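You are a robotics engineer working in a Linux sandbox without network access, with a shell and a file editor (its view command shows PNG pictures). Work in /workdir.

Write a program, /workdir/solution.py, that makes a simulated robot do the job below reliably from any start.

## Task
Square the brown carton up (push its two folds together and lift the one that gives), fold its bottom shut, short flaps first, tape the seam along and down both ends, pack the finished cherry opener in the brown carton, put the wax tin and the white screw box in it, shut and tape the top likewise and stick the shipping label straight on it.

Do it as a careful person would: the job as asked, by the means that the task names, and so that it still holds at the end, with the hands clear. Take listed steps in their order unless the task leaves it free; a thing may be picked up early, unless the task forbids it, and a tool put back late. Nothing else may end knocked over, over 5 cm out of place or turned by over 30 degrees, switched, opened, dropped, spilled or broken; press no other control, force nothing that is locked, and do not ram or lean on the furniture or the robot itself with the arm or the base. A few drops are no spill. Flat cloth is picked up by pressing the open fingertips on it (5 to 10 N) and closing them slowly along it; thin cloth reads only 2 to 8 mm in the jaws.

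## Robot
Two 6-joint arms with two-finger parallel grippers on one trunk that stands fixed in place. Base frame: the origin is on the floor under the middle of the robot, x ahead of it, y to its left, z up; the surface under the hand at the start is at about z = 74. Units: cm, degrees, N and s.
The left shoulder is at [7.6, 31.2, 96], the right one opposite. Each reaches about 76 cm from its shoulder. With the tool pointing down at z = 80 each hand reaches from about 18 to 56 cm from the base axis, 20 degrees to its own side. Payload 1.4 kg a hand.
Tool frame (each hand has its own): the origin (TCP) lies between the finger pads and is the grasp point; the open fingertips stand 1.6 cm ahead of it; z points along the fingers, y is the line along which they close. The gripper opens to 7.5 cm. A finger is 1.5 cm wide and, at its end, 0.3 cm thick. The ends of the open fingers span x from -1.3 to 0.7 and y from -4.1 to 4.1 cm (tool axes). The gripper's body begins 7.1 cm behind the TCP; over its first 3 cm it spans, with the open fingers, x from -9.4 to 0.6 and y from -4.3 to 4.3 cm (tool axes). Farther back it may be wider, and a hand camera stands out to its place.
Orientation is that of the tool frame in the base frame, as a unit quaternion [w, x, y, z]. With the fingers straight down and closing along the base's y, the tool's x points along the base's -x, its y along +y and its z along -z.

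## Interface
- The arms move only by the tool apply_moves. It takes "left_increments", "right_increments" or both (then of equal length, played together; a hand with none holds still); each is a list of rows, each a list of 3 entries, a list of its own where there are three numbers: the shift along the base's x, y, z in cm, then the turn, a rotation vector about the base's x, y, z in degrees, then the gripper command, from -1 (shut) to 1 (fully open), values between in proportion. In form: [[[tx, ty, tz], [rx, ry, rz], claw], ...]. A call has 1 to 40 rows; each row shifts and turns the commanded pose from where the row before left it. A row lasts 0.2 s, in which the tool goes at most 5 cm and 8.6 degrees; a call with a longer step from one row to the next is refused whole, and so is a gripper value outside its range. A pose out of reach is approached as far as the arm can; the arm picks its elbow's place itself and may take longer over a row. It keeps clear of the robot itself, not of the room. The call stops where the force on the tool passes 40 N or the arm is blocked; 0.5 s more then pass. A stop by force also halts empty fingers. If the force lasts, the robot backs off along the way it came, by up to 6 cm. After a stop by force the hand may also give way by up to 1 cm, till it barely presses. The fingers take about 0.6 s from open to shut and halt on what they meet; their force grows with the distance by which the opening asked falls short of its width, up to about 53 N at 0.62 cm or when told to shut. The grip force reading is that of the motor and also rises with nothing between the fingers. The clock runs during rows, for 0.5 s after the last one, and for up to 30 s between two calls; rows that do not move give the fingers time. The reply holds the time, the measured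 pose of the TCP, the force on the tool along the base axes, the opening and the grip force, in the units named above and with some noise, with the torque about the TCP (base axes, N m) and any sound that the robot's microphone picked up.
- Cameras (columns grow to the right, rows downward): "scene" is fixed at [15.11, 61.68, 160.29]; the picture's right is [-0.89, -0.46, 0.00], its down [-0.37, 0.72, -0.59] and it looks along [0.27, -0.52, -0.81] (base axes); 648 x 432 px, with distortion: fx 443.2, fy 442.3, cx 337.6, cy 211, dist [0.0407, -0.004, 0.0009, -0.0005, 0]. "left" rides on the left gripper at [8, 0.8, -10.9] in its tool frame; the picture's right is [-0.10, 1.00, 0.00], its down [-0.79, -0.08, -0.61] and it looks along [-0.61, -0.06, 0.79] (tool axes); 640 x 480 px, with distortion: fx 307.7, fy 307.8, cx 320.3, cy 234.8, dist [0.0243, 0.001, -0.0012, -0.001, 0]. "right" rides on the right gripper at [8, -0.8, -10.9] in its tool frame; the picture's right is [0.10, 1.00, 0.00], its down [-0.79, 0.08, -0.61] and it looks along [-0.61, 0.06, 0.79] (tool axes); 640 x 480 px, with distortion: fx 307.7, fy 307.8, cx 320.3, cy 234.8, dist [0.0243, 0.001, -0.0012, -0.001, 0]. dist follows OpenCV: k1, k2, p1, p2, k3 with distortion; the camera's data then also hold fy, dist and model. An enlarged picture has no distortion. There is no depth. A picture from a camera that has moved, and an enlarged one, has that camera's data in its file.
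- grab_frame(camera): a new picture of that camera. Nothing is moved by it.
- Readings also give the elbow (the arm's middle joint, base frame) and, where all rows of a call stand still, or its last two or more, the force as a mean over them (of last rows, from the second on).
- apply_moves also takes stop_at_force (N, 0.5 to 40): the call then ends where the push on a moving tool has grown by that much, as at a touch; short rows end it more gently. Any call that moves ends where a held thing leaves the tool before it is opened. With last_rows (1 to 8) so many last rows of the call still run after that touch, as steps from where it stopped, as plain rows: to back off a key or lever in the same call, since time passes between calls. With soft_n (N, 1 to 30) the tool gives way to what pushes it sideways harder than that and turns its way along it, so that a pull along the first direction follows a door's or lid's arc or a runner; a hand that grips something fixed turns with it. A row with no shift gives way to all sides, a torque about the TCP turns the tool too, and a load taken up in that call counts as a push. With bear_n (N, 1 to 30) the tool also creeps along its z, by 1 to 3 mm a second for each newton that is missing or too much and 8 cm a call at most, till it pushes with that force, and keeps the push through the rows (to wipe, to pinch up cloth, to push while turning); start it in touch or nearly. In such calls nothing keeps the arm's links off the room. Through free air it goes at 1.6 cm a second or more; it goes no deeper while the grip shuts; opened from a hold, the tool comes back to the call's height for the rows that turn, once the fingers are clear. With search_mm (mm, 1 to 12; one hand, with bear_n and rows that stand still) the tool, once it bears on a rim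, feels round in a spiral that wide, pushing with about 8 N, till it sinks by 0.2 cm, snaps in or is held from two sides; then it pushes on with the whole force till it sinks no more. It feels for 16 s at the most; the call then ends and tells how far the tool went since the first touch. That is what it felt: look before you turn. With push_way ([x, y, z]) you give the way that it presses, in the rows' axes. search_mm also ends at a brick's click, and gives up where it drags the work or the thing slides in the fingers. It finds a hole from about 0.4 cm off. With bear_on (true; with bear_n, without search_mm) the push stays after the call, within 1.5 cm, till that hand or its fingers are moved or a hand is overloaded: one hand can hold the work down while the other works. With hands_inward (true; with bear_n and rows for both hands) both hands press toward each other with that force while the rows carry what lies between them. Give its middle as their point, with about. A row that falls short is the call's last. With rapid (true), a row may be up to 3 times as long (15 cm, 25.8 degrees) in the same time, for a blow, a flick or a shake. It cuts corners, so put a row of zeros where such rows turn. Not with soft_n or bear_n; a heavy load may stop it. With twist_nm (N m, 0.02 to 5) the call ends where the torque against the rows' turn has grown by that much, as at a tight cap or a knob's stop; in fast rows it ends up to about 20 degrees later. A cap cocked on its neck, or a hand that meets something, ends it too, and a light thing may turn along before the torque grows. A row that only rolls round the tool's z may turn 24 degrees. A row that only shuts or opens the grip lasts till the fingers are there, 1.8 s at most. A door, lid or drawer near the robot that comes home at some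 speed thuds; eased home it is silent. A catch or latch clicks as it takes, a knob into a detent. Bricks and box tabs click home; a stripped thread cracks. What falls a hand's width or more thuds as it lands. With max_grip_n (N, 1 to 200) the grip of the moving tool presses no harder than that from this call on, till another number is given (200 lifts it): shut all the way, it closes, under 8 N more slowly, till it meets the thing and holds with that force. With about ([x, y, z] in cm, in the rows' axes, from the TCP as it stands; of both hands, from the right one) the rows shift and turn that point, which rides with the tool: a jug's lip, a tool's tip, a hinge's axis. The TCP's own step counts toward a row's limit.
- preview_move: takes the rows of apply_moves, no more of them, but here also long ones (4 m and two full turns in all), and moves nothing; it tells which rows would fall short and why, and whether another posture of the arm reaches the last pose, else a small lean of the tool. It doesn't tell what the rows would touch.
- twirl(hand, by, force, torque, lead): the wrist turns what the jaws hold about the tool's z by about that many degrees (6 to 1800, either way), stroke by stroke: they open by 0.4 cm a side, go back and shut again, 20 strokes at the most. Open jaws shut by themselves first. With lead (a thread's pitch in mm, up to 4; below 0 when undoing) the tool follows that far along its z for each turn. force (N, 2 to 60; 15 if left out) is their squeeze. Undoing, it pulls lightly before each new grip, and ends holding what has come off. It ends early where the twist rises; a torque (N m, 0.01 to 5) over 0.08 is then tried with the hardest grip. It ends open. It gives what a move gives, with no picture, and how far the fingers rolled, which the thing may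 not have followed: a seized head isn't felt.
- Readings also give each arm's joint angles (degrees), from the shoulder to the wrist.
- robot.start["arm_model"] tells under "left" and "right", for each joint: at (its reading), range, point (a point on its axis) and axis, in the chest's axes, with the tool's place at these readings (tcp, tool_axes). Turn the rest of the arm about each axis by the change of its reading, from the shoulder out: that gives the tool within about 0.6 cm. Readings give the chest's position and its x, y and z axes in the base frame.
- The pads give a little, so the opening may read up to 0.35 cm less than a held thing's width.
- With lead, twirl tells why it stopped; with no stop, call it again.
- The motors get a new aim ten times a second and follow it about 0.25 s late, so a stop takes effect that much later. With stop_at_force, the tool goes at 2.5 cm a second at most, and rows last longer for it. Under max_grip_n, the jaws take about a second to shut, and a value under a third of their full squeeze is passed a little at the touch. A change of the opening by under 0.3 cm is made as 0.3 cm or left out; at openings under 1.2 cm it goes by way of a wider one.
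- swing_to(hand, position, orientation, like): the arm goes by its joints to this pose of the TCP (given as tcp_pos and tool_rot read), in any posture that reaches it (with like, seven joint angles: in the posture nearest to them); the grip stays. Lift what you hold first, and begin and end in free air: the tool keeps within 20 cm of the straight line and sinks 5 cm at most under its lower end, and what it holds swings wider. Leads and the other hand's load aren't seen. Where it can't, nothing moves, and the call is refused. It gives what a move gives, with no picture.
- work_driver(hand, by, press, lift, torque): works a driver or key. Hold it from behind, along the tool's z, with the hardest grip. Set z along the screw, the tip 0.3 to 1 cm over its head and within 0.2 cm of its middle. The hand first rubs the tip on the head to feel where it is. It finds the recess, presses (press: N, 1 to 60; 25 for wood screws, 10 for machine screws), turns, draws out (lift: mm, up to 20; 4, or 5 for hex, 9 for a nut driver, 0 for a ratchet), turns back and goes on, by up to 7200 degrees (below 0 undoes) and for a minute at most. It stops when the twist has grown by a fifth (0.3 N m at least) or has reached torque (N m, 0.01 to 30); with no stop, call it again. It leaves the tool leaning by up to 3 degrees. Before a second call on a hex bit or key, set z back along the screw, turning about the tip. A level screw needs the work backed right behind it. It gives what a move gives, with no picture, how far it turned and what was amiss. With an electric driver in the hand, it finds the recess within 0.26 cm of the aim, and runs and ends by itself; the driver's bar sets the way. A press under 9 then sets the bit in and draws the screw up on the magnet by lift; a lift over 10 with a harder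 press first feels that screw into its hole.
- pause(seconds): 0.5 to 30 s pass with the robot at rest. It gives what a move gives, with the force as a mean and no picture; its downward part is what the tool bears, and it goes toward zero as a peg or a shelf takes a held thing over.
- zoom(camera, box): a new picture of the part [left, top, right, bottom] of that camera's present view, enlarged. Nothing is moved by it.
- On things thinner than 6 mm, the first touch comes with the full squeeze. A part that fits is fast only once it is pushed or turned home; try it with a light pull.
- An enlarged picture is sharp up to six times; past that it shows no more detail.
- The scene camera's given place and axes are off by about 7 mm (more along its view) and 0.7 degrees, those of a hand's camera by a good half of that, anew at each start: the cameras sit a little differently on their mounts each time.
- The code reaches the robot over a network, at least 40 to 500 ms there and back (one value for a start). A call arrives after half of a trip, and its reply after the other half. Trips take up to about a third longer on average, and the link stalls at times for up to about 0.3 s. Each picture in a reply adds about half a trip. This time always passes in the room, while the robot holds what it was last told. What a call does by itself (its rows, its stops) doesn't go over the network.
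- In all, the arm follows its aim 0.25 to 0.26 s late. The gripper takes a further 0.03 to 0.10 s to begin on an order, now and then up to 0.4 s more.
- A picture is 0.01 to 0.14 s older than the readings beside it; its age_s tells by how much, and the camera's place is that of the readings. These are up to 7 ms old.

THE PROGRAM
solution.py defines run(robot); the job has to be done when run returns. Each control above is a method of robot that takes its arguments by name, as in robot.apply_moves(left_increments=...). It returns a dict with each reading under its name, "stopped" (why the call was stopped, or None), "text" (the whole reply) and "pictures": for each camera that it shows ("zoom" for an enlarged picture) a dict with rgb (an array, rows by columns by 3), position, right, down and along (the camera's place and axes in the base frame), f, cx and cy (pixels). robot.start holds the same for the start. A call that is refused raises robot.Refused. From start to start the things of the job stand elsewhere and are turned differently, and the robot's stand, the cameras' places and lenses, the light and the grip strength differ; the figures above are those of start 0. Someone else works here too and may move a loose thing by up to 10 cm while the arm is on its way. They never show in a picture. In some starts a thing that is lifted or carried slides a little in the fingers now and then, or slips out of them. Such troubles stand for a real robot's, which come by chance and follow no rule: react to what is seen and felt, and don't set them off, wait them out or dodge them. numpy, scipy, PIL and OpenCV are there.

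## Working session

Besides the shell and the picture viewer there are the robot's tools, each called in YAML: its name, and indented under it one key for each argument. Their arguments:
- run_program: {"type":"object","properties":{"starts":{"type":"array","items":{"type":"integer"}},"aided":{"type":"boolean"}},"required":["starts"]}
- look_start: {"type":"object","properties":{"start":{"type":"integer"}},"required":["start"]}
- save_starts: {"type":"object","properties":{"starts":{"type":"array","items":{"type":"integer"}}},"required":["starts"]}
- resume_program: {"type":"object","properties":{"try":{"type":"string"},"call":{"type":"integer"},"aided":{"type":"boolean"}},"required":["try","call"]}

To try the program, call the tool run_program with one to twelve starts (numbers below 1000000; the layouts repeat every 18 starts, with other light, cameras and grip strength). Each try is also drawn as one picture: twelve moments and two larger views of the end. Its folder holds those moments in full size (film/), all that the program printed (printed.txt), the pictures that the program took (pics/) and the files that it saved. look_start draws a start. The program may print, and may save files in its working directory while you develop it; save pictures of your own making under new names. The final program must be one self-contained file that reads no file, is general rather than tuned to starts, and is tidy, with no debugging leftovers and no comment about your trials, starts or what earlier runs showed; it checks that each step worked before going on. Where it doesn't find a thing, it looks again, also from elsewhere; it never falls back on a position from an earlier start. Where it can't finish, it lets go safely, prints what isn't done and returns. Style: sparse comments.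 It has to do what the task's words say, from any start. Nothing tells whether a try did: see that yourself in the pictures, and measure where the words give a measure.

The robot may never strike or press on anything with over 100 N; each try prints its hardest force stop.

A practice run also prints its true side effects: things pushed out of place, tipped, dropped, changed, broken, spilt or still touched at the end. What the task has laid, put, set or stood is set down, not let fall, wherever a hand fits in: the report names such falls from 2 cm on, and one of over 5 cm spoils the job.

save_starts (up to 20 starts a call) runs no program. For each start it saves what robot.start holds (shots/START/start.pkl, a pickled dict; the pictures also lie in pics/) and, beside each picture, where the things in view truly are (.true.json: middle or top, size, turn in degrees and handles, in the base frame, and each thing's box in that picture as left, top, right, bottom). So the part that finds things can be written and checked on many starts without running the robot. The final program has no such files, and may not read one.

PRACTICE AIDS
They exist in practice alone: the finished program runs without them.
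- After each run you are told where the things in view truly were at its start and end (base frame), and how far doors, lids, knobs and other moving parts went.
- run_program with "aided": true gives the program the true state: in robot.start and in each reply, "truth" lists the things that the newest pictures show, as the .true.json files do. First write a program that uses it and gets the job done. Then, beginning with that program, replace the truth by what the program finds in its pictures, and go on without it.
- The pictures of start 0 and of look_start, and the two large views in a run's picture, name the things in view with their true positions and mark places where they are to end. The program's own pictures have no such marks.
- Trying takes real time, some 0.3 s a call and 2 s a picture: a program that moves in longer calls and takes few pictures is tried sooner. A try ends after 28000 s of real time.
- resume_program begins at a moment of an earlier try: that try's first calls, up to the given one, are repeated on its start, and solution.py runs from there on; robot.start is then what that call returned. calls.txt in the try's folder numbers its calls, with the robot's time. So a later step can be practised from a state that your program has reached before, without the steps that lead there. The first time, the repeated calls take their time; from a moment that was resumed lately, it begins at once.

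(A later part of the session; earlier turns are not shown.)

```bash
cd /workdir && cat src/10_geo.py src/20_arms.py
```

```text
"""Squares, packs, tapes and labels a carton. Units: cm, degrees, N. Poses are 4x4 matrices or stacks of them."""
import re
from collections import namedtuple

import cv2
import numpy as np
from numpy.linalg import inv, norm
from scipy.spatial.transform import Rotation


class Trouble(Exception):
    """A step went wrong."""


class Slipped(Trouble):
    """A held thing left the fingers."""


# ---------------------------------------------------------------- geometry

EX, EY, EZ = np.eye(3)
HERE = np.eye(4)


def vec(*parts):
    return np.stack(np.broadcast_arrays(*parts), -1).astype(float)


def unit(v):
    return v / (norm(v, axis=-1, keepdims=True) + 1e-12)


def ramp(x, low, high):
    return np.clip((x - low) / (high - low), 0, 1)


def sincos(angle):
    return np.sin(np.radians(angle)), np.cos(np.radians(angle))


def grid(*ranges):
    return [a.ravel().astype(float) for a in np.meshgrid(*ranges, indexing="ij")]


def at(x=0, y=0, z=0):
    p = vec(x, y, z)
    T = np.zeros(p.shape[:-1] + (4, 4)) + HERE
    T[..., :3, 3] = p
    return T


def turn_in_plane(i, j, angle):
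    s, c = sincos(angle)
    T = np.zeros(np.shape(angle) + (4, 4)) + HERE
    T[..., i, i], T[..., j, j], T[..., j, i], T[..., i, j] = c, c, s, -s
    return T


def rx(angle):
    return turn_in_plane(1, 2, angle)


def ry(angle):
    return turn_in_plane(2, 0, angle)


def rz(angle):
    return turn_in_plane(0, 1, angle)


def turn(rotvec):
    T = np.zeros(np.shape(rotvec)[:-1] + (4, 4)) + HERE
    T[..., :3, :3] = Rotation.from_rotvec(np.radians(rotvec)).as_matrix()
    return T


def rotvec(T):
    return np.degrees(Rotation.from_matrix(T[..., :3, :3]).as_rotvec())


def pos(T):
    return T[..., :3, 3]


def yaw(T):
    return np.degrees(np.arctan2(-T[..., 0, 1], T[..., 1, 1]))


def along(T, vectors):
    return vectors @ np.swapaxes(T[..., :3, :3], -1, -2)


def apply(T, points):
    return along(T, points) + (pos(T) if np.ndim(points) == 1 else pos(T)[..., None, :])


def between(A, B, shares):
    T = turn(np.outer(shares, rotvec(B @ inv(A)))) @ A
    T[:, :3, 3] = pos(A) + np.outer(shares, pos(B) - pos(A))
    return T


Solid = namedtuple("Solid", "frame corners edges")


def prism(outline, low, high, frame=HERE):
    n = len(outline)
    rims = [(k + i, k + (i + 1) % n) for k in (0, n) for i in range(n)]
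    corners = np.array([[*p, z] for z in (low, high) for p in outline], float)
    return Solid(frame, corners, np.array(rims + [(i, i + n) for i in range(n)]))


def block(xs, ys, zs, frame=HERE):
    return prism([(xs[0], ys[0]), (xs[1], ys[0]), (xs[1], ys[1]), (xs[0], ys[1])], *zs, frame)


def drum(x, y, radius, low, high, sides=20):
    return prism(vec(*sincos(np.arange(sides) * 360 / sides)) * radius + (x, y), low, high)


def placed(T, solids):
    return [Solid(T @ s.frame, s.corners, s.edges) for s in solids]


def corners(solids):
    return np.vstack([apply(s.frame, s.corners) for s in solids])


def distance(points, solid):
    """Signed distance to the solid's bounding box."""
    low, high = solid.corners.min(0), solid.corners.max(0)
    d = np.abs((points - pos(solid.frame)) @ solid.frame[:3, :3] - (low + high) / 2) - (high - low) / 2
    deepest = np.maximum(np.maximum(d[..., 0], d[..., 1]), d[..., 2])
    return np.sqrt(np.maximum(d, 0) ** 2 @ np.ones(3)) + np.minimum(deepest, 0)


# ---------------------------------------------------------------- arms

JOINT_LOW = vec(-148, -88, 18, -88, -88, -118)
JOINT_HIGH = vec(148, 118, 175, 88, 88, 118)
JOINT_AXES = (2, 1, 1, 1, 2, 0)
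JOINT_GIVE = np.degrees(1 / vec(80, 80, 80, 10, 10, 10))  # degrees per N m
UNREAD_GIVE = vec(0.1, 0.1, 0.1, 0.1, 0.1, 0.1)  # flex behind the motors, as a share of their own
OPEN = 7.5
DOWN = ry(180)
TIP = vec(-0.3, 0, 1.6)
BY_TIP = at(*-TIP)

# Balls (x, y, z, radius) that cover the links, by the link's number.
LINK_BALLS = {
    1: np.array([(0, 0, 0, 5), (0, 0, 7, 4.5), (0, 0, 13, 4.5), (0, 0, 20, 4.5), (0, 0, 26.4, 5)]),
    2: np.array([(4, 0, 5, 4.5), (10, 0, 6, 4), (15, 0, 6, 4), (20, 0, 6, 4)]),
    3: np.array([(0, 0, 0, 4.8), (4, 0, 3, 4.3), (7.4, 0, 6, 4.5)]),
    6: np.array([(-4.4, 0, -16.6, 4.5), (-4.4, 0, -12, 3.6), (-2, 2.3, -8.3, 2.8), (-2, -2.3, -8.3, 2.8),
                 (-6.8, 2.3, -8.3, 2.8), (-6.8, -2.3, -8.3, 2.8), (8.3, 0, -12, 2.2), (4, 0, -12.5, 1)]),
}
FINGER_BALLS = np.array([(0.3, 0.1, 1.2, 0.4), (-0.9, 0.1, 1.2, 0.4), (0, 0.2, -0.6, 0.7), (-1.6, 0.2, -0.8, 0.7),
                         (-0.5, 0.7, -2.6, 1.2), (-2.8, 0.7, -3, 1.2), (-1, 1.2, -5, 1.7), (-4.8, 1.2, -5.4, 1.7)])
UPPER_ARM, FOREARM_END, BARE_ARM = 5, 12, 36

Load = namedtuple("Load", "name pose weight centre balls")


def links(side, q):
    """The frames of the six links and of the tool."""
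    q = np.moveaxis(q, -1, 0)
    frames = [at(6, 30 * side, 96) @ rz(q[0])]
    for step in (at(2) @ ry(q[1]), at(z=26.4) @ ry(q[2] - 90), at(24.5, 0, 6) @ ry(q[3]),
                 at(7.4) @ rz(q[4]), rx(q[5]), ry(90) @ at(4.4, 0, 16.63)):
        frames.append(frames[-1] @ step)
    return frames


def joints(side, T):
    """Joint angles for a tool pose, and how much farther the arm could stretch."""
    wrist = apply(T, vec(-4.4, 0, -16.63)) - vec(6, 30 * side, 96)
    swing = np.arctan2(wrist[..., 1], wrist[..., 0])
    M = rz(-np.degrees(swing)) @ T @ ry(-90)
    pitch = np.arctan2(-M[..., 2, 0], M[..., 0, 0])
    out = norm(wrist[..., :2], axis=-1) - 2 - 7.4 * np.cos(pitch)
    up = wrist[..., 2] + 7.4 * np.sin(pitch)
    a, b, d = 26.4, np.hypot(24.5, 6), np.hypot(out, up)
    shoulder = np.arctan2(out, up) - np.arccos(np.clip((a * a + d * d - b * b) / (2 * a * d), -1, 1))
    elbow = np.pi - np.arccos(np.clip((a * a + b * b - d * d) / (2 * a * b), -1, 1)) + np.arctan2(6, 24.5)
    return np.degrees(vec(swing, shoulder, elbow, pitch - shoulder - elbow + np.pi / 2,
                          np.arcsin(np.clip(M[..., 1, 0], -1, 1)), np.arctan2(-M[..., 1, 2], M[..., 1, 1]))), a + b - d


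class Arm:
    """One arm. Poses and angles are the true ones: the readings corrected by the calibration."""

    def __init__(self, name, reply):
        self.name, self.side = name, 1 if name == "left" else -1
        self.offset, self.base = np.zeros(6), HERE
        self.trim, self.width, self.load, self.idle = np.zeros(6), OPEN, None, False
        self.sent = None
        self.read(reply)
        self.relax()

    def read(self, reply):
        w, *xyz = reply[self.name + "_tool_rot"]
        self.read_pose = at(*reply[self.name + "_tcp_pos"])
        self.read_pose[:3, :3] = Rotation.from_quat([*xyz, w]).as_matrix()
        self.opening = reply[self.name + "_opening"]
        if self.sent is None:
            self.sent = self.read_pose
        motors = joints(self.side, self.read_pose)[0]
        self.lag = joints(self.side, self.sent)[0] - motors
        self.raw = motors - UNREAD_GIVE * self.lag

    def relax(self):
        self.goal, self.push, self.point = self.pose, np.zeros(3), TIP

    @property
    def q(self):
        return self.raw + self.offset

    @property
    def pose(self):
        return self.tool(self.q)

    def tool(self, q):
        return self.base @ links(self.side, q)[-1]

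    def solve(self, T, push=0 * EZ, point=TIP):
        """Joint angles for a pose and their margin to the limits, below 0 if it is out of reach."""
        q, spare = joints(self.side, inv(self.base) @ T)
        motors = np.array([q - self.offset, self.motors(q, push, point)])
        return q, np.minimum(np.minimum(motors - JOINT_LOW, JOINT_HIGH - motors).min((0, -1)), 6 * spare)

    def levers(self, q, point):
        """Joint torques per newton at a point of the tool."""
        frames = links(self.side, q)
        p = apply(frames[-1], point)
        return np.stack([np.cross(F[..., :3, k], p - pos(F)) / 100 for F, k in zip(frames, JOINT_AXES)], -2)

    def carrying(self, q):
        if not self.load:
            return 0
        return self.levers(q, apply(self.load.pose, self.load.centre))[..., 2] * self.load.weight

    def motors(self, q, push, point):
        """The angles to ask for, so that the soft joints stand at q while the hand pushes."""
        torque = (self.levers(q, point) * push[..., None, :]).sum(-1) if push.any() else 0
        return q - self.offset + (torque + self.carrying(q)) * JOINT_GIVE * (1 + UNREAD_GIVE)

    def command(self, q, push):
        return links(self.side, np.clip(self.motors(q, push, self.point) + self.trim, JOINT_LOW + 0.5, JOINT_HIGH - 0.5))[-1]

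    def felt(self):
        """The push that the joints' lag shows."""
        weight = 1 / vec(0.5, 0.8, 0.8, 0.08, 0.08, 0.08)
        torque = self.lag / JOINT_GIVE - self.carrying(self.q)
        return np.linalg.lstsq(self.levers(self.q, self.point) * weight[:, None], torque * weight, rcond=None)[0]

    def balls(self, q, width=None):
        width = self.width if width is None else width
        frames = links(self.side, q)
        parts = list(LINK_BALLS.items())
        parts += [(6, (FINGER_BALLS + (0, width / 2, 0, 0)) * (1, s, 1, 1)) for s in (1, -1)]
        if self.load:
            parts.append((6, np.c_[apply(self.load.pose, self.load.balls[:, :3]), self.load.balls[:, 3]]))
        centres = np.concatenate([apply(frames[k], b[:, :3]) for k, b in parts], -2) + pos(self.base)
        return centres, np.concatenate([b[:, 3] for _, b in parts])

    def way(self, poses, push=(0, 0, 0), point=None):
        """A straight way through poses, pushing at a point of the tool."""
        poses = np.reshape(poses, (-1, 4, 4))
        push = np.reshape(push, (-1, 3))
        count = max(len(poses), len(push))
        return self, poses * np.ones((count, 1, 1)), push * np.ones((count, 1)), self.point if point is None else point


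def ball_gap(a, radii_a, b, radii_b):
    squares = (a ** 2).sum(-1)[..., None] + (b ** 2).sum(-1)[..., None, :] - 2 * a @ np.swapaxes(b, -1, -2)
    return (np.sqrt(np.abs(squares)) - radii_a[:, None] - radii_b).min((-1, -2))


PLATFORM = block((-12, 16), (-40.5, 40.5), (81, 89))
MAST_RADIUS = 4


class Motion:
    """Moves the arms round whatever self.room holds."""

    def __init__(self, robot):
        self.robot = robot
        self.arms = self.left, self.right = Arm("left", robot.start), Arm("right", robot.start)
        self.room = {}
        self.heard = ""
        self.random = np.random.RandomState(0)

    def other(self, arm):
        return self.right if arm is self.left else self.left

    def take(self, reply):
        """Read a reply; raise if the call ended early."""
        short = re.findall(r"(left|right) hand out of reach", reply["text"])
        self.heard += " " + str(reply.get("heard", ""))
        for arm in self.arms:
            if reply["stopped"] or arm.name in short:
                arm.sent = None
            arm.read(reply)
        if reply["stopped"] or short:
            for arm in self.arms:
                arm.relax()
            why = reply["stopped"] or "a pose was out of reach"
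            raise (Slipped if "left the tool" in why else Trouble)(why)

    def pause(self, seconds):
        self.take(self.robot.pause(seconds=seconds))

    def send(self, commands, **options):
        """Play each arm's commanded poses together, in rows no longer than the robot takes."""
        paths = {arm: np.concatenate([[arm.sent], poses]) for arm, poses in commands.items()}
        parts = np.max([np.maximum(norm(np.diff(pos(P), axis=0), axis=1) / 4.9, norm(rotvec(P[1:] @ inv(P[:-1])), axis=1) / 8.5)
                        for P in paths.values()], 0).astype(int) + 1
        paths = {arm: np.concatenate([P[:1]] + [between(A, B, np.arange(1, n + 1) / n) for A, B, n in zip(P, P[1:], parts)])
                 for arm, P in paths.items()}
        for first in range(0, parts.sum(), 40):
            rows = {}
            for arm, P in paths.items():
                P = P[first:first + 41]
                steps = zip(np.diff(pos(P), axis=0).tolist(), rotvec(P[1:] @ inv(P[:-1])).tolist())
                rows[arm.name + "_increments"] = [[*step, float(2 * arm.width / OPEN - 1)] for step in steps]
            reply = self.robot.apply_moves(**rows, **options)
            played = max(map(int, re.findall(r"hand out of reach.*?row (\d+)", reply["text"])), default=40)
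            for arm, P in paths.items():
                arm.sent = P[first:first + played + 1][-1]
            self.take(reply)

    def move(self, *ways, step=2.0, spin=6.0, **options):
        """Follow straight ways with one hand, or with both in step."""
        count = max(len(w[1]) for w in ways)
        stations = np.arange(count + 1)
        paths = [(arm, np.concatenate([[arm.goal], P])[np.minimum(stations, len(P))],
                  np.vstack([arm.push, F])[np.minimum(stations, len(P))], point) for arm, P, F, point in ways]
        parts = np.max([np.max([norm(np.diff(apply(P, point), axis=0), axis=1) / step, norm(np.diff(F, axis=0), axis=1) / (3 * step),
                                norm(rotvec(P[1:] @ inv(P[:-1])), axis=1) / spin], 0) for _, P, F, point in paths], 0).astype(int) + 1
        shares = [np.arange(1, n + 1) / n for n in parts]
        commands = {}
        for arm, P, F, point in paths:
            q, margin = arm.solve(np.concatenate([between(A, B, s) for A, B, s in zip(P, P[1:], shares)]))
            if margin.min() < -6:
                raise Trouble(f"the {arm.name} hand cannot reach its way")
            arm.point = point
            commands[arm] = arm.command(q, np.vstack([a + np.outer(s, b - a) for a, b, s in zip(F, F[1:], shares)]))
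        for arm, P, F, _ in paths:
            arm.goal, arm.push = P[-1], F[-1]
        self.send(commands, **options)

    def shift(self, arm, by, **options):
        self.move(arm.way(at(*by) @ arm.goal), **options)

    def settle(self, *arms, within=0.25):
        """Trim away what friction leaves between the hands and their goals."""
        for _ in range(3):
            late = [arm for arm in arms if norm(apply(arm.pose, arm.point) - apply(arm.goal, arm.point)) > within]
            if not late:
                return
            for arm in late:
                arm.trim = arm.trim + 0.7 * np.clip(arm.solve(arm.goal)[0] - arm.q, -1.5, 1.5)
            self.move(*[arm.way(arm.goal, arm.push) for arm in late])

    def grip(self, arm, width, force=None):
        arm.width = width
        self.move(arm.way(arm.goal, arm.push), **({"max_grip_n": force} if force else {}))

    def clearance(self, arm, q, skip=(), width=None, touch=()):
        """The least gap between the arm at q and all else; its fingertips and load may touch the things named."""
        centres, radii = arm.balls(q, arm.opening if width is None and arm.load else width)
        gaps = [(norm(centres[..., :2], axis=-1) - radii - MAST_RADIUS).min(-1),
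                (distance(centres, PLATFORM) - radii)[..., UPPER_ARM:].min(-1),
                ball_gap(centres[..., FOREARM_END:, :], radii[FOREARM_END:], centres[..., :UPPER_ARM, :], radii[:UPPER_ARM])]
        other = self.other(arm)
        if "arms" not in skip:
            gaps.append(ball_gap(centres, radii, *other.balls(other.q, other.opening)))
        spared = np.where((radii < 1) | (np.arange(len(radii)) >= BARE_ARM), -99, radii)
        gaps += [(distance(centres, solid) - (spared if name in touch else radii)).min(-1)
                 for name, solids in self.room.items() if name not in skip for solid in solids]
        return np.min(gaps, 0)

    def rate(self, arm, poses, room=2.5, push=0 * EZ, point=TIP, **how):
        """How comfortably the arm stands at each pose: 1 at best, below 0 where it cannot."""
        q, margin = arm.solve(poses, push, point)
        rating = np.asarray(np.minimum(margin / 12, 1))
        near = rating > -0.5
        rating[near] = np.minimum(rating[near], self.clearance(arm, q[near], **how) / room)
        return rating

    def best(self, arm, ways, cost=0, **how):
        """The best of several ways, each a stack of poses: its rating and its number."""
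        rating = self.rate(arm, ways, **how).reshape(len(ways), -1).min(1)
        k = np.argmax(np.minimum(rating, 4 * rating - 1) - cost)
        return rating[k], k

    def choose(self, arm, ways, cost=0, **how):
        rating, k = self.best(arm, ways, cost, **how)
        if rating < -0.2:
            raise Trouble(f"the {arm.name} hand has no room to work")
        return ways[k]

    def route(self, arm, goal, skip=(), room=2.5):
        """Joint angles to pass on the way to a goal, found by growing a tree from each end."""
        width = arm.opening if arm.load else max(arm.width, arm.opening)
        ends = np.array([arm.solve(arm.goal)[0], goal])
        tight = self.clearance(arm, ends, skip, width) - 0.3
        pace = vec(1, 1, 1, 0.7, 0.6, 0.5)

        def free(a, b):
            """For stacks of joint-space lines, the share of each that is free."""
            count = int(norm((b - a) * pace, axis=-1).max() / 3.5) + 2
            q = a[:, None] + (b - a)[:, None] * np.linspace(0, 1, count + 1)[1:, None]
            need = np.minimum((tight + 0.06 * norm((q[..., None, :] - ends) * pace, axis=-1)).min(-1), room)
            return np.cumprod(self.clearance(arm, q, skip, width) >= need, 1).mean(1)

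        if free(ends[:1], ends[1:])[0] == 1:
            return ends
        trees = [[[ends[0]]], [[ends[1]]]]
        for attempt in range(24):
            grown, facing = trees[attempt % 2], trees[1 - attempt % 2]
            aims = ends[0] + np.outer(self.random.rand(30), ends[1] - ends[0])
            aims = np.clip(aims + self.random.randn(30, 6) * (14 + attempt) / pace, JOINT_LOW + vec(8, 8, 25, 8, 8, 8), JOINT_HIGH - 8)

            def nearest(tree, targets):
                tips = np.array([path[-1] for path in tree])
                k = norm((tips - targets[:, None]) * pace, axis=2).argmin(1)
                return [tree[i] for i in k], tips[k]

            stems, tips = nearest(grown, aims)
            shares = free(tips, aims)
            tips = tips + (aims - tips) * shares[:, None]
            new = [stem + [tip] for stem, tip in zip(stems, tips)]
            grown += [path for path, share in zip(new, shares) if share > 0]
            rests, meets = nearest(facing, tips)
            paths = [np.array(a + b[::-1]) for a, b, share in zip(new, rests, free(tips, meets)) if share == 1]
            if paths:
                path = min(paths, key=lambda p: norm(np.diff(p, axis=0) * pace, axis=1).sum())
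                return path[::-1] if attempt % 2 else path
        raise Trouble(f"the {arm.name} arm finds no free way")

    def travel(self, arm, pose, width=None, skip=()):
        """Go to a pose through free air."""
        goal, margin = arm.solve(pose)
        if margin < -3:
            raise Trouble(f"the {arm.name} hand cannot reach its goal")
        other = self.other(arm)
        if ball_gap(*arm.balls(goal, width), *other.balls(other.q)) < 3 and other.idle:
            self.rest(other)
        arm.width, arm.idle = arm.width if width is None else width, False
        path = self.route(arm, goal, skip)
        q = np.vstack([np.linspace(a, b, 60) for a, b in zip(path, path[1:])])
        P = arm.tool(q)
        rows = np.maximum(norm(np.diff(pos(P), axis=0), axis=1) / 4.5, norm(rotvec(P[1:] @ inv(P[:-1])), axis=1) / 7.8)
        rows = np.r_[0, np.cumsum(np.maximum(rows, np.abs(np.diff(q, axis=0)).max(1) / 9))]
        marks = np.r_[np.linspace(0, max(rows[-1] - 0.4, 0), int(rows[-1]) + 2)[1:], rows[-1]]
        q = vec(*[np.interp(marks, rows, angles) for angles in q.T])
        arm.goal, arm.push, arm.point, arm.trim = pose, np.zeros(3), TIP, np.zeros(6)
        self.send({arm: arm.command(q, np.zeros(3))})

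    def rest(self, arm):
        """Draw the arm up and aside."""
        self.travel(arm, arm.tool(vec(5 + 5 * arm.side, -25, 95, 55, 0, 0)))
```

```bash
cd /workdir && cat src/60_carton.py src/90_job.py
```

```text
# ---------------------------------------------------------------- the carton

WORK_SPOT = vec(37, 0)
RISE = {1: HIGH / 2 + FLAP, 0: LYING, -1: HIGH / 2 + BOARD}  # by quarter turns: bottom up, lying, upright
SHEAR, FLAPS = 3, slice(4, 8)

# A long flap's angle, how far the fingertip has gone in, its height, and the push inward and downward.
CREASE = np.array([(0, -0.3, 6.4, 1, 0), (10, 0.9, 6.4, 4, 0.7), (20, 2.1, 6.1, 6.5, 2.3), (30, 3.2, 5.7, 8, 4.5),
                   (45, 4.5, 4.7, 8, 5.5), (60, 5.3, 3.5, 6.5, 5.5), (75, 5.6, 2, 3.5, 5.5), (90, 5.6, 0.3, 0, 8)])


def lean(arm, pitch, inward, camera=1):
    """A hand set by its fingertips, leaning in from its own side, the camera outside (1) or inside (-1)."""
    return ry(pitch) @ rz(-arm.side * inward) @ ry(90) @ rz(90 * arm.side * camera) @ BY_TIP


def edge_points(solids):
    ends = np.vstack([corners([solid])[solid.edges] for solid in solids])
    points = np.linspace(ends[:, 0], ends[:, 1], 7).reshape(-1, 3)
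    return points[np.unique(np.round(points / 1.5), axis=0, return_index=True)[1]]


class Carton(Eyes):
    """Shapes and turns the carton. Its state: x, y, yaw, shear, and the four flaps of the end in work."""

    def __init__(self, robot):
        super().__init__(robot)
        self.state, self.turns, self.sealed = None, 0, False

    def look_round(self):
        self.state = np.r_[self.survey(), FLAT, np.zeros(4)]

    def shape(self, shear, flaps):
        return carton_solids(shear, *(([90] * 4, flaps) if self.sealed else (flaps, [0] * 4)))

    def standing(self, state, turns):
        return placed(on_table(state) @ at(z=RISE[turns]) @ ry(90 * turns), self.shape(state[SHEAR], state[FLAPS]))

    def note_carton(self, part=slice(0), value=0):
        self.state[part] = value
        self.room["carton"] = self.standing(self.state, self.turns)

    @property
    def mouth(self):
        """The middle of the upper end, at the long flaps' hinges."""
        return on_table(self.state) @ at(z=RISE[self.turns] + HIGH / 2)

    def long_flap(self, side):
        return 5 + side * self.turns

    def fit_carton(self, views, state, turns, reaches=(36, 24, 14, 8, 5, 4)):
        spread = np.r_[3, 3, 8, 1 if self.sealed else 15, np.where(state[FLAPS] > 80, 1, 15 if turns else 3)]
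        return fit(views, lambda x: {brown: self.standing(x, turns)}, state, spread, reaches)

    def see_carton(self, *doubts):
        """Measure the carton; doubts are other states, as (part, value), that it may be in."""
        states = [self.state] + [self.state.copy() for _ in doubts]
        for state, (part, value) in zip(states[1:], doubts):
            state[part] = value
        shifts = sorted(vec(*grid([0, -8, 8], [0, -8, 8])), key=norm)
        for span in ((30, 42), (38, 52)):
            middle = corners(self.room["carton"]).mean(0)
            views = [self.look(arm, middle, span, vec(-0.3, 0.7 * arm.side, 0.8), 35, ("carton",)) for arm in self.arms if not arm.load]
            best = 0, self.state, self.turns
            for shift in shifts:
                for turns in sorted(RISE, key=lambda k: k != self.turns):
                    for state in states:
                        if best[0] < 0.72:
                            state, match = self.fit_carton(views, np.r_[state[:2] + shift, state[2:]], turns)
                            best = max(best, (match - 0.1 * (turns != self.turns), state, turns), key=lambda b: b[0])
            if best[0] > 0.55:
                _, self.state, self.turns = best
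                return self.note_carton()
        raise Trouble("the carton was not found")

    def confirm_carton(self):
        """A last glance from where the hands hover."""
        state, match = self.fit_carton([self.snap(arm) for arm in self.arms if not arm.load], self.state, self.turns, (30, 16, 10, 7))
        if match < 0.4 or norm(state[:2] - self.state[:2]) > 1.2:
            raise Trouble("the carton is not where it was")

    def gap(self, points):
        """The least gap between each stack of points and what stands on or over the table."""
        solids = [PLATFORM] + [s for name, parts in self.room.items() if name not in ("carton", "table") for s in parts]
        return np.min([distance(points, solid).min(-1) for solid in solids], 0)

    def fold_pose(self, arm, frame, shear, gap=0):
        """The left fingertips low on the lower fold; the right fingers' flank on top of the fold that rises."""
        s, c = sincos(shear)
        if arm is self.left:
            slant = np.interp(shear, (20, 95, 120), (28, 35, 60))
            return frame @ at(0, LONG / 2 + 0.3 + gap, 0.15 + 0.7 * ramp(shear, 25, 50)) @ rx(-slant) @ DOWN @ BY_TIP
        out = LONG / 2 + WIDE * c + np.interp(shear, (0, 90, 130), (0.5, 1.3, 1.8))
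        return frame @ at(0, -out - gap, (WIDE - 0.9) * s - 0.1) @ rx(np.interp(shear, (10, 70), (8, -6))) @ DOWN @ BY_TIP

    def square_up(self):
        self.see_carton((SHEAR, FLAT), (SHEAR, 30), (SHEAR, 60), (SHEAR, 86))
        if self.state[SHEAR] < 81:
            self.bend_walls(self.state[SHEAR] if self.state[SHEAR] > 6 else FLAT)
            self.see_carton((SHEAR, FLAT), (SHEAR, 30), (SHEAR, 60))
        if self.state[SHEAR] < 81:
            raise Trouble("the carton is not square")

    def bend_walls(self, shear):
        """Pinch the two folds, slide the carton to where there is room, raise it and bend it past square."""
        def rating(frames, gap):
            return np.min([self.rate(arm, self.fold_pose(arm, frames, shear, gap), 1.5, skip=("carton", "arms"), width=0, touch=("table",))
                           for arm in self.arms], 0)

        us = np.arange(-5, 5.1)
        u = us[np.argmax(rating(on_table(self.state) @ at(us), 1) - np.abs(us) / 30)]
        first, last = on_table(self.state) @ at(u), self.turning_spots(WORK_SPOT, 1)[0]
        spots = on_table((*grid(np.arange(29, 44, 0.5), self.state[1] + np.arange(-10, 11)), 0))
        sweep = edge_points(placed(at(z=LYING), carton_solids(shear) + carton_solids(90)))
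        merit = rating(spots @ at(u), 0) + np.minimum(self.gap(apply(spots, sweep)) / 2.5, 1)
        second = spots[np.argmax(merit - norm(pos(spots)[:, :2] - (last[0], self.state[1]), axis=1) / 40)] @ at(u)
        shifts = np.arange(-14.0, 1)
        merit = self.rate(self.left, self.fold_pose(self.left, second @ at(y=shifts), 130), skip=("carton", "arms", "table"), width=0)
        shift = shifts[np.argmax(merit - np.abs(second[1, 3] + shifts - last[1]) / 40)]

        def pinch(frames, angles, force, press=0, gap=0):
            s, c = sincos(angles)
            push = unit(vec(0, LONG + WIDE * c, -WIDE * s)) * vec(force)
            self.move(self.left.way(self.fold_pose(self.left, frames, angles, gap), vec(0, -push[..., 1], -press)),
                      self.right.way(self.fold_pose(self.right, frames, angles, gap), push), step=0.8)

        for arm in self.arms:
            self.travel(arm, at(z=7) @ self.fold_pose(arm, first, shear, 0.9), 0)
        self.confirm_carton()
        pinch(first, shear, 0, 1.5, 0.9)
        if max((arm.pose - arm.goal)[2, 3] for arm in self.arms) > 0.8:
            raise Trouble("a fingertip came down on something")
        pinch(first @ at(y=0.9), shear, vec(0, 7), 1)
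        pinch(np.array([first @ at(0, 0.9, 0.7), second @ at(z=0.7), second]), shear, 7)

        squeeze = (10, 20, 35, 60), (19, 14, 9, 7)
        for F in (16,19,22,25,28,31,34):
            pinch(second, 8, F, 2)
            if true_carton(self)[0][3]>6: break
        angles = np.linspace(12, max(shear, 45), 10)
        pinch(second, angles, np.interp(angles, *squeeze), 2 * ramp(angles, 35, 15))
        angles = np.linspace(angles[-1], 130, 20)
        pinch(second @ at(y=shift * ramp(angles, angles[0], 108)), angles, np.interp(angles, *squeeze))
        pinch(second @ at(y=shift), vec(122, 114, 106, 100), vec(6, 5, 4, 3))
        pinch(on_table(last) @ at(u), vec(100, 88), vec(3, 0))
        self.note_carton(slice(4), (*last, 88))
        self.move(*[arm.way(at(0, 3 * arm.side, [1, 4]) @ arm.goal) for arm in self.arms])

    def best_spot(self, near, turns):
        """The nearest spot that leaves room round the square carton."""
        shifts = vec(*grid(np.arange(-8, 3, 0.5), np.arange(-4, 5)), 0)
        points = edge_points(self.standing(np.r_[near[:2], 0, 90, self.state[FLAPS]], turns))
        merit = np.minimum(self.gap(points + shifts[:, None]), 3) - 0.1 * norm(shifts, axis=1)
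        return vec(*near[:2], 0) + shifts[merit.argmax()]

    def centre_carton(self, within=2.5):
        self.slide_carton(self.best_spot(WORK_SPOT, self.turns), within)

    def slide_carton(self, spot, within):
        if norm(spot[:2] - self.state[:2]) > within or abs(self.state[2]) > 2.5 * within:
            self.carry(spot, self.turns)

    def turning_spots(self, near, turns):
        """Where the next quarter turn is best begun and ended."""
        best = (-9,)
        for spot in [near] + sorted(vec(*grid([34, 37, 40], [-6, -3, 0, 3])), key=lambda p: norm(p - WORK_SPOT)):
            if best[0] < 0.55:
                ends = self.best_spot(spot, self.turns), self.best_spot(spot, turns)
                best = max(best, (self.plan_carry(*ends, turns)[0], ends), key=lambda b: b[0])
        return best[1]

    def turn_carton(self, turns):
        self.see_carton()
        while self.turns != turns:
            wanted = self.turns + np.sign(turns - self.turns)
            start, end = self.turning_spots(self.state, wanted)
            if self.plan_carry(self.state[:3], end, wanted)[0] < 0.4:
                self.slide_carton(start, 1)
            self.carry(end, wanted)
            if self.turns != wanted:
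                raise Trouble("the carton did not turn over")

    def plan_carry(self, start, end, turns):
        """How well both open hands can take the carton from spot to spot with at most a quarter turn, and their ways."""
        turning = turns - self.turns
        shares = vec(0, 0, 0.25, 0.5, 0.75, 1, 1)
        tilts, points = ry(90 * (self.turns + turning * shares)), edge_points(self.shape(90, self.state[FLAPS]))
        lift = vec(0, 2, 2, 2, 2, 2, 0) * abs(turning)
        path = on_table((start + np.outer(shares, end - start)).T) @ at(z=lift - apply(tilts, points)[..., 2].min(1)) @ tilts
        shifts = np.arange(-6, 6.1, 0.5)[:, None]
        gaps = np.minimum(self.gap(apply(at(shifts * (lift > 0)) @ path, points)), 2.5)
        shifts = shifts[(gaps - 0.1 * np.abs(shifts)).argmax(0), 0]
        path = at(shifts) @ path @ inv(tilts[3]) @ at(z=2.5 if turning else 1)

        path = path[[0, 0, 0, 1, 2, 3, 4, 5, 6, 6, 6]]
        apart, squeeze = np.r_[2, np.zeros(9), 2], np.r_[0, 0, np.ones(7), 0, 0]
        pitch, inward, camera = grid(np.arange(50, 101, 5), (50, 56, 63, 72), (-1, 1))
        rating, ways = gaps.max(0).min() / 1.5, []
        for arm in self.arms:
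            options = path @ at(y=arm.side * (LONG / 2 + 0.6 + apart)) @ lean(arm, pitch, inward + 2 * camera, camera)[:, None]
            push = squeeze[:, None] * (0.7 * EZ - 8 * arm.side * path[:, :3, 1])
            own, k = self.best(arm, options, push=push, skip=("carton", "arms"), width=OPEN)
            rating, ways = min(rating, own), ways + [(arm, options[k], push)]
        return rating, ways

    def carry(self, spot, turns):
        rating, ways = self.plan_carry(self.state[:3], spot, turns)
        if rating < -0.3:
            raise Trouble("there is no room to take hold of the carton")
        for arm, poses, _ in ways:
            self.travel(arm, poses[0], OPEN)
        self.confirm_carton()
        self.settle(*self.arms, within=0.3)
        self.move(*[arm.way(poses, push) for arm, poses, push in ways], step=1.0, spin=4)
        self.turns = turns
        self.note_carton(slice(3), spot)
        self.see_carton()

    def fold_short_flaps(self):
        """Both at once, and far past level, since they spring back."""
        self.see_carton((slice(5, 8, 2), 50), (slice(5, 8, 2), 90))
        self.centre_carton()
        angles = np.r_[-15:165:10, 163]
        s, c = sincos(angles)
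        ways = []
        for arm in self.arms:
            tips = at(0, arm.side * (LONG / 2 - 6 * s + 0.5 * c), 6 * c + 0.5 * s - 0.3)
            ways.append(self.mouth @ tips @ lean(arm, 85, np.interp(angles, (0, 60, 100, 135, 180), (50, 40, 30, 15, -3))))
            self.travel(arm, ways[-1][0], 0)
        self.confirm_carton()
        self.move(*[arm.way(way, along(self.mouth, vec(0, -2 * arm.side * c, -2 * s))) for arm, way in zip(self.arms, ways)], step=1.3)
        self.move(*[arm.way(way[angles > 30][::-1]) for arm, way in zip(self.arms, ways)])
        self.note_carton(slice(5, 8, 2), 92)
        self.move(*[arm.way(at(0, 4 * arm.side, 2) @ arm.goal) for arm in self.arms])
        self.see_carton((5, 40), (7, 40), (slice(5, 8, 2), 40))
        if self.state[5:8:2].min() < 75:
            raise Trouble("a short flap stands up")

    def crease(self, side):
        """Fold the near (-1) or far (1) long flap with one hand, while the other props the opposite wall."""
        flap = self.long_flap(side)
        if self.state[flap] > 44:
            return
        self.centre_carton()
        arm, prop = self.arms[::-side]
        angle, inward, height, push, press = CREASE.T
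        tips = self.mouth @ at(side * (LYING - np.r_[-2, inward, inward[-1]]), 0, np.r_[height[0], height, 7])
        pitch, slant = grid(np.arange(55, 106, 5), np.arange(30, 61, 5))
        options = tips @ lean(arm, pitch[:, None] + (side < 0) * np.r_[0, angle, 45] / 4, slant[:, None])
        way = self.choose(arm, options, (np.abs(pitch - 80 - 15 * side) + np.abs(slant - 45)) / 60, skip=("carton", "arms"), width=0)

        pitch, slant, roll = grid(np.arange(30, 111, 10), np.arange(15, 76, 10), np.arange(0, 181, 30))
        spots = self.mouth @ at(-side * (LYING + vec(2.5, 0.5)), 0, -1.5)
        options = spots @ (lean(prop, pitch, slant) @ at(*TIP) @ rz(-prop.side * roll) @ BY_TIP)[:, None]
        swept = arm.balls(arm.solve(way[[0, 4, 6, 8, 9]])[0], 0)
        apart = ball_gap(*prop.balls(prop.solve(options[:, 1])[0], 0), swept[0].reshape(-1, 3), np.tile(swept[1], 5))
        hold = self.choose(prop, options, np.maximum(2 - apart, 0), push=8 * side * EX, skip=("arms",), width=0, touch=("carton",), room=1)

        self.travel(prop, hold[0], 0)
        self.travel(arm, way[0], 0)
        self.confirm_carton()
        self.settle(*self.arms, within=0.3)
        self.move(arm.way(way[1:-1], along(self.mouth, vec(-side * push, 0, -press))),
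                  prop.way(hold[1], along(self.mouth, vec(side * push, 0, 0))), step=0.9)
        self.move(arm.way(way[-1]), prop.way(hold[0]))
        self.note_carton(flap, 52)
        self.see_carton((flap, 5), (flap, 30))
        if self.state[flap] < 44:
            raise Trouble("a long flap stands up")


class Job(Carton):
    def steps(self):
        return [("look round", self.look_round), ("square the carton up", self.square_up),
                ("turn its bottom up", lambda: self.turn_carton(1)),
                ("fold the bottom's short flaps", self.fold_short_flaps),
                ("fold the bottom's long flaps", lambda: [self.crease(side) for side in (1, -1)])]

    def work(self, first=0):
        steps = self.steps()
        for k in range(first, len(steps)):
            try:
                self.attempt(k, steps[k][1])
            except Trouble as trouble:
                print(f"Stopped: {trouble}. Not done: " + "; ".join(name for name, _ in steps[k:]) + ".")
                return

    def attempt(self, k, step):
        step()


def run(robot):
    Job(robot).work()
```

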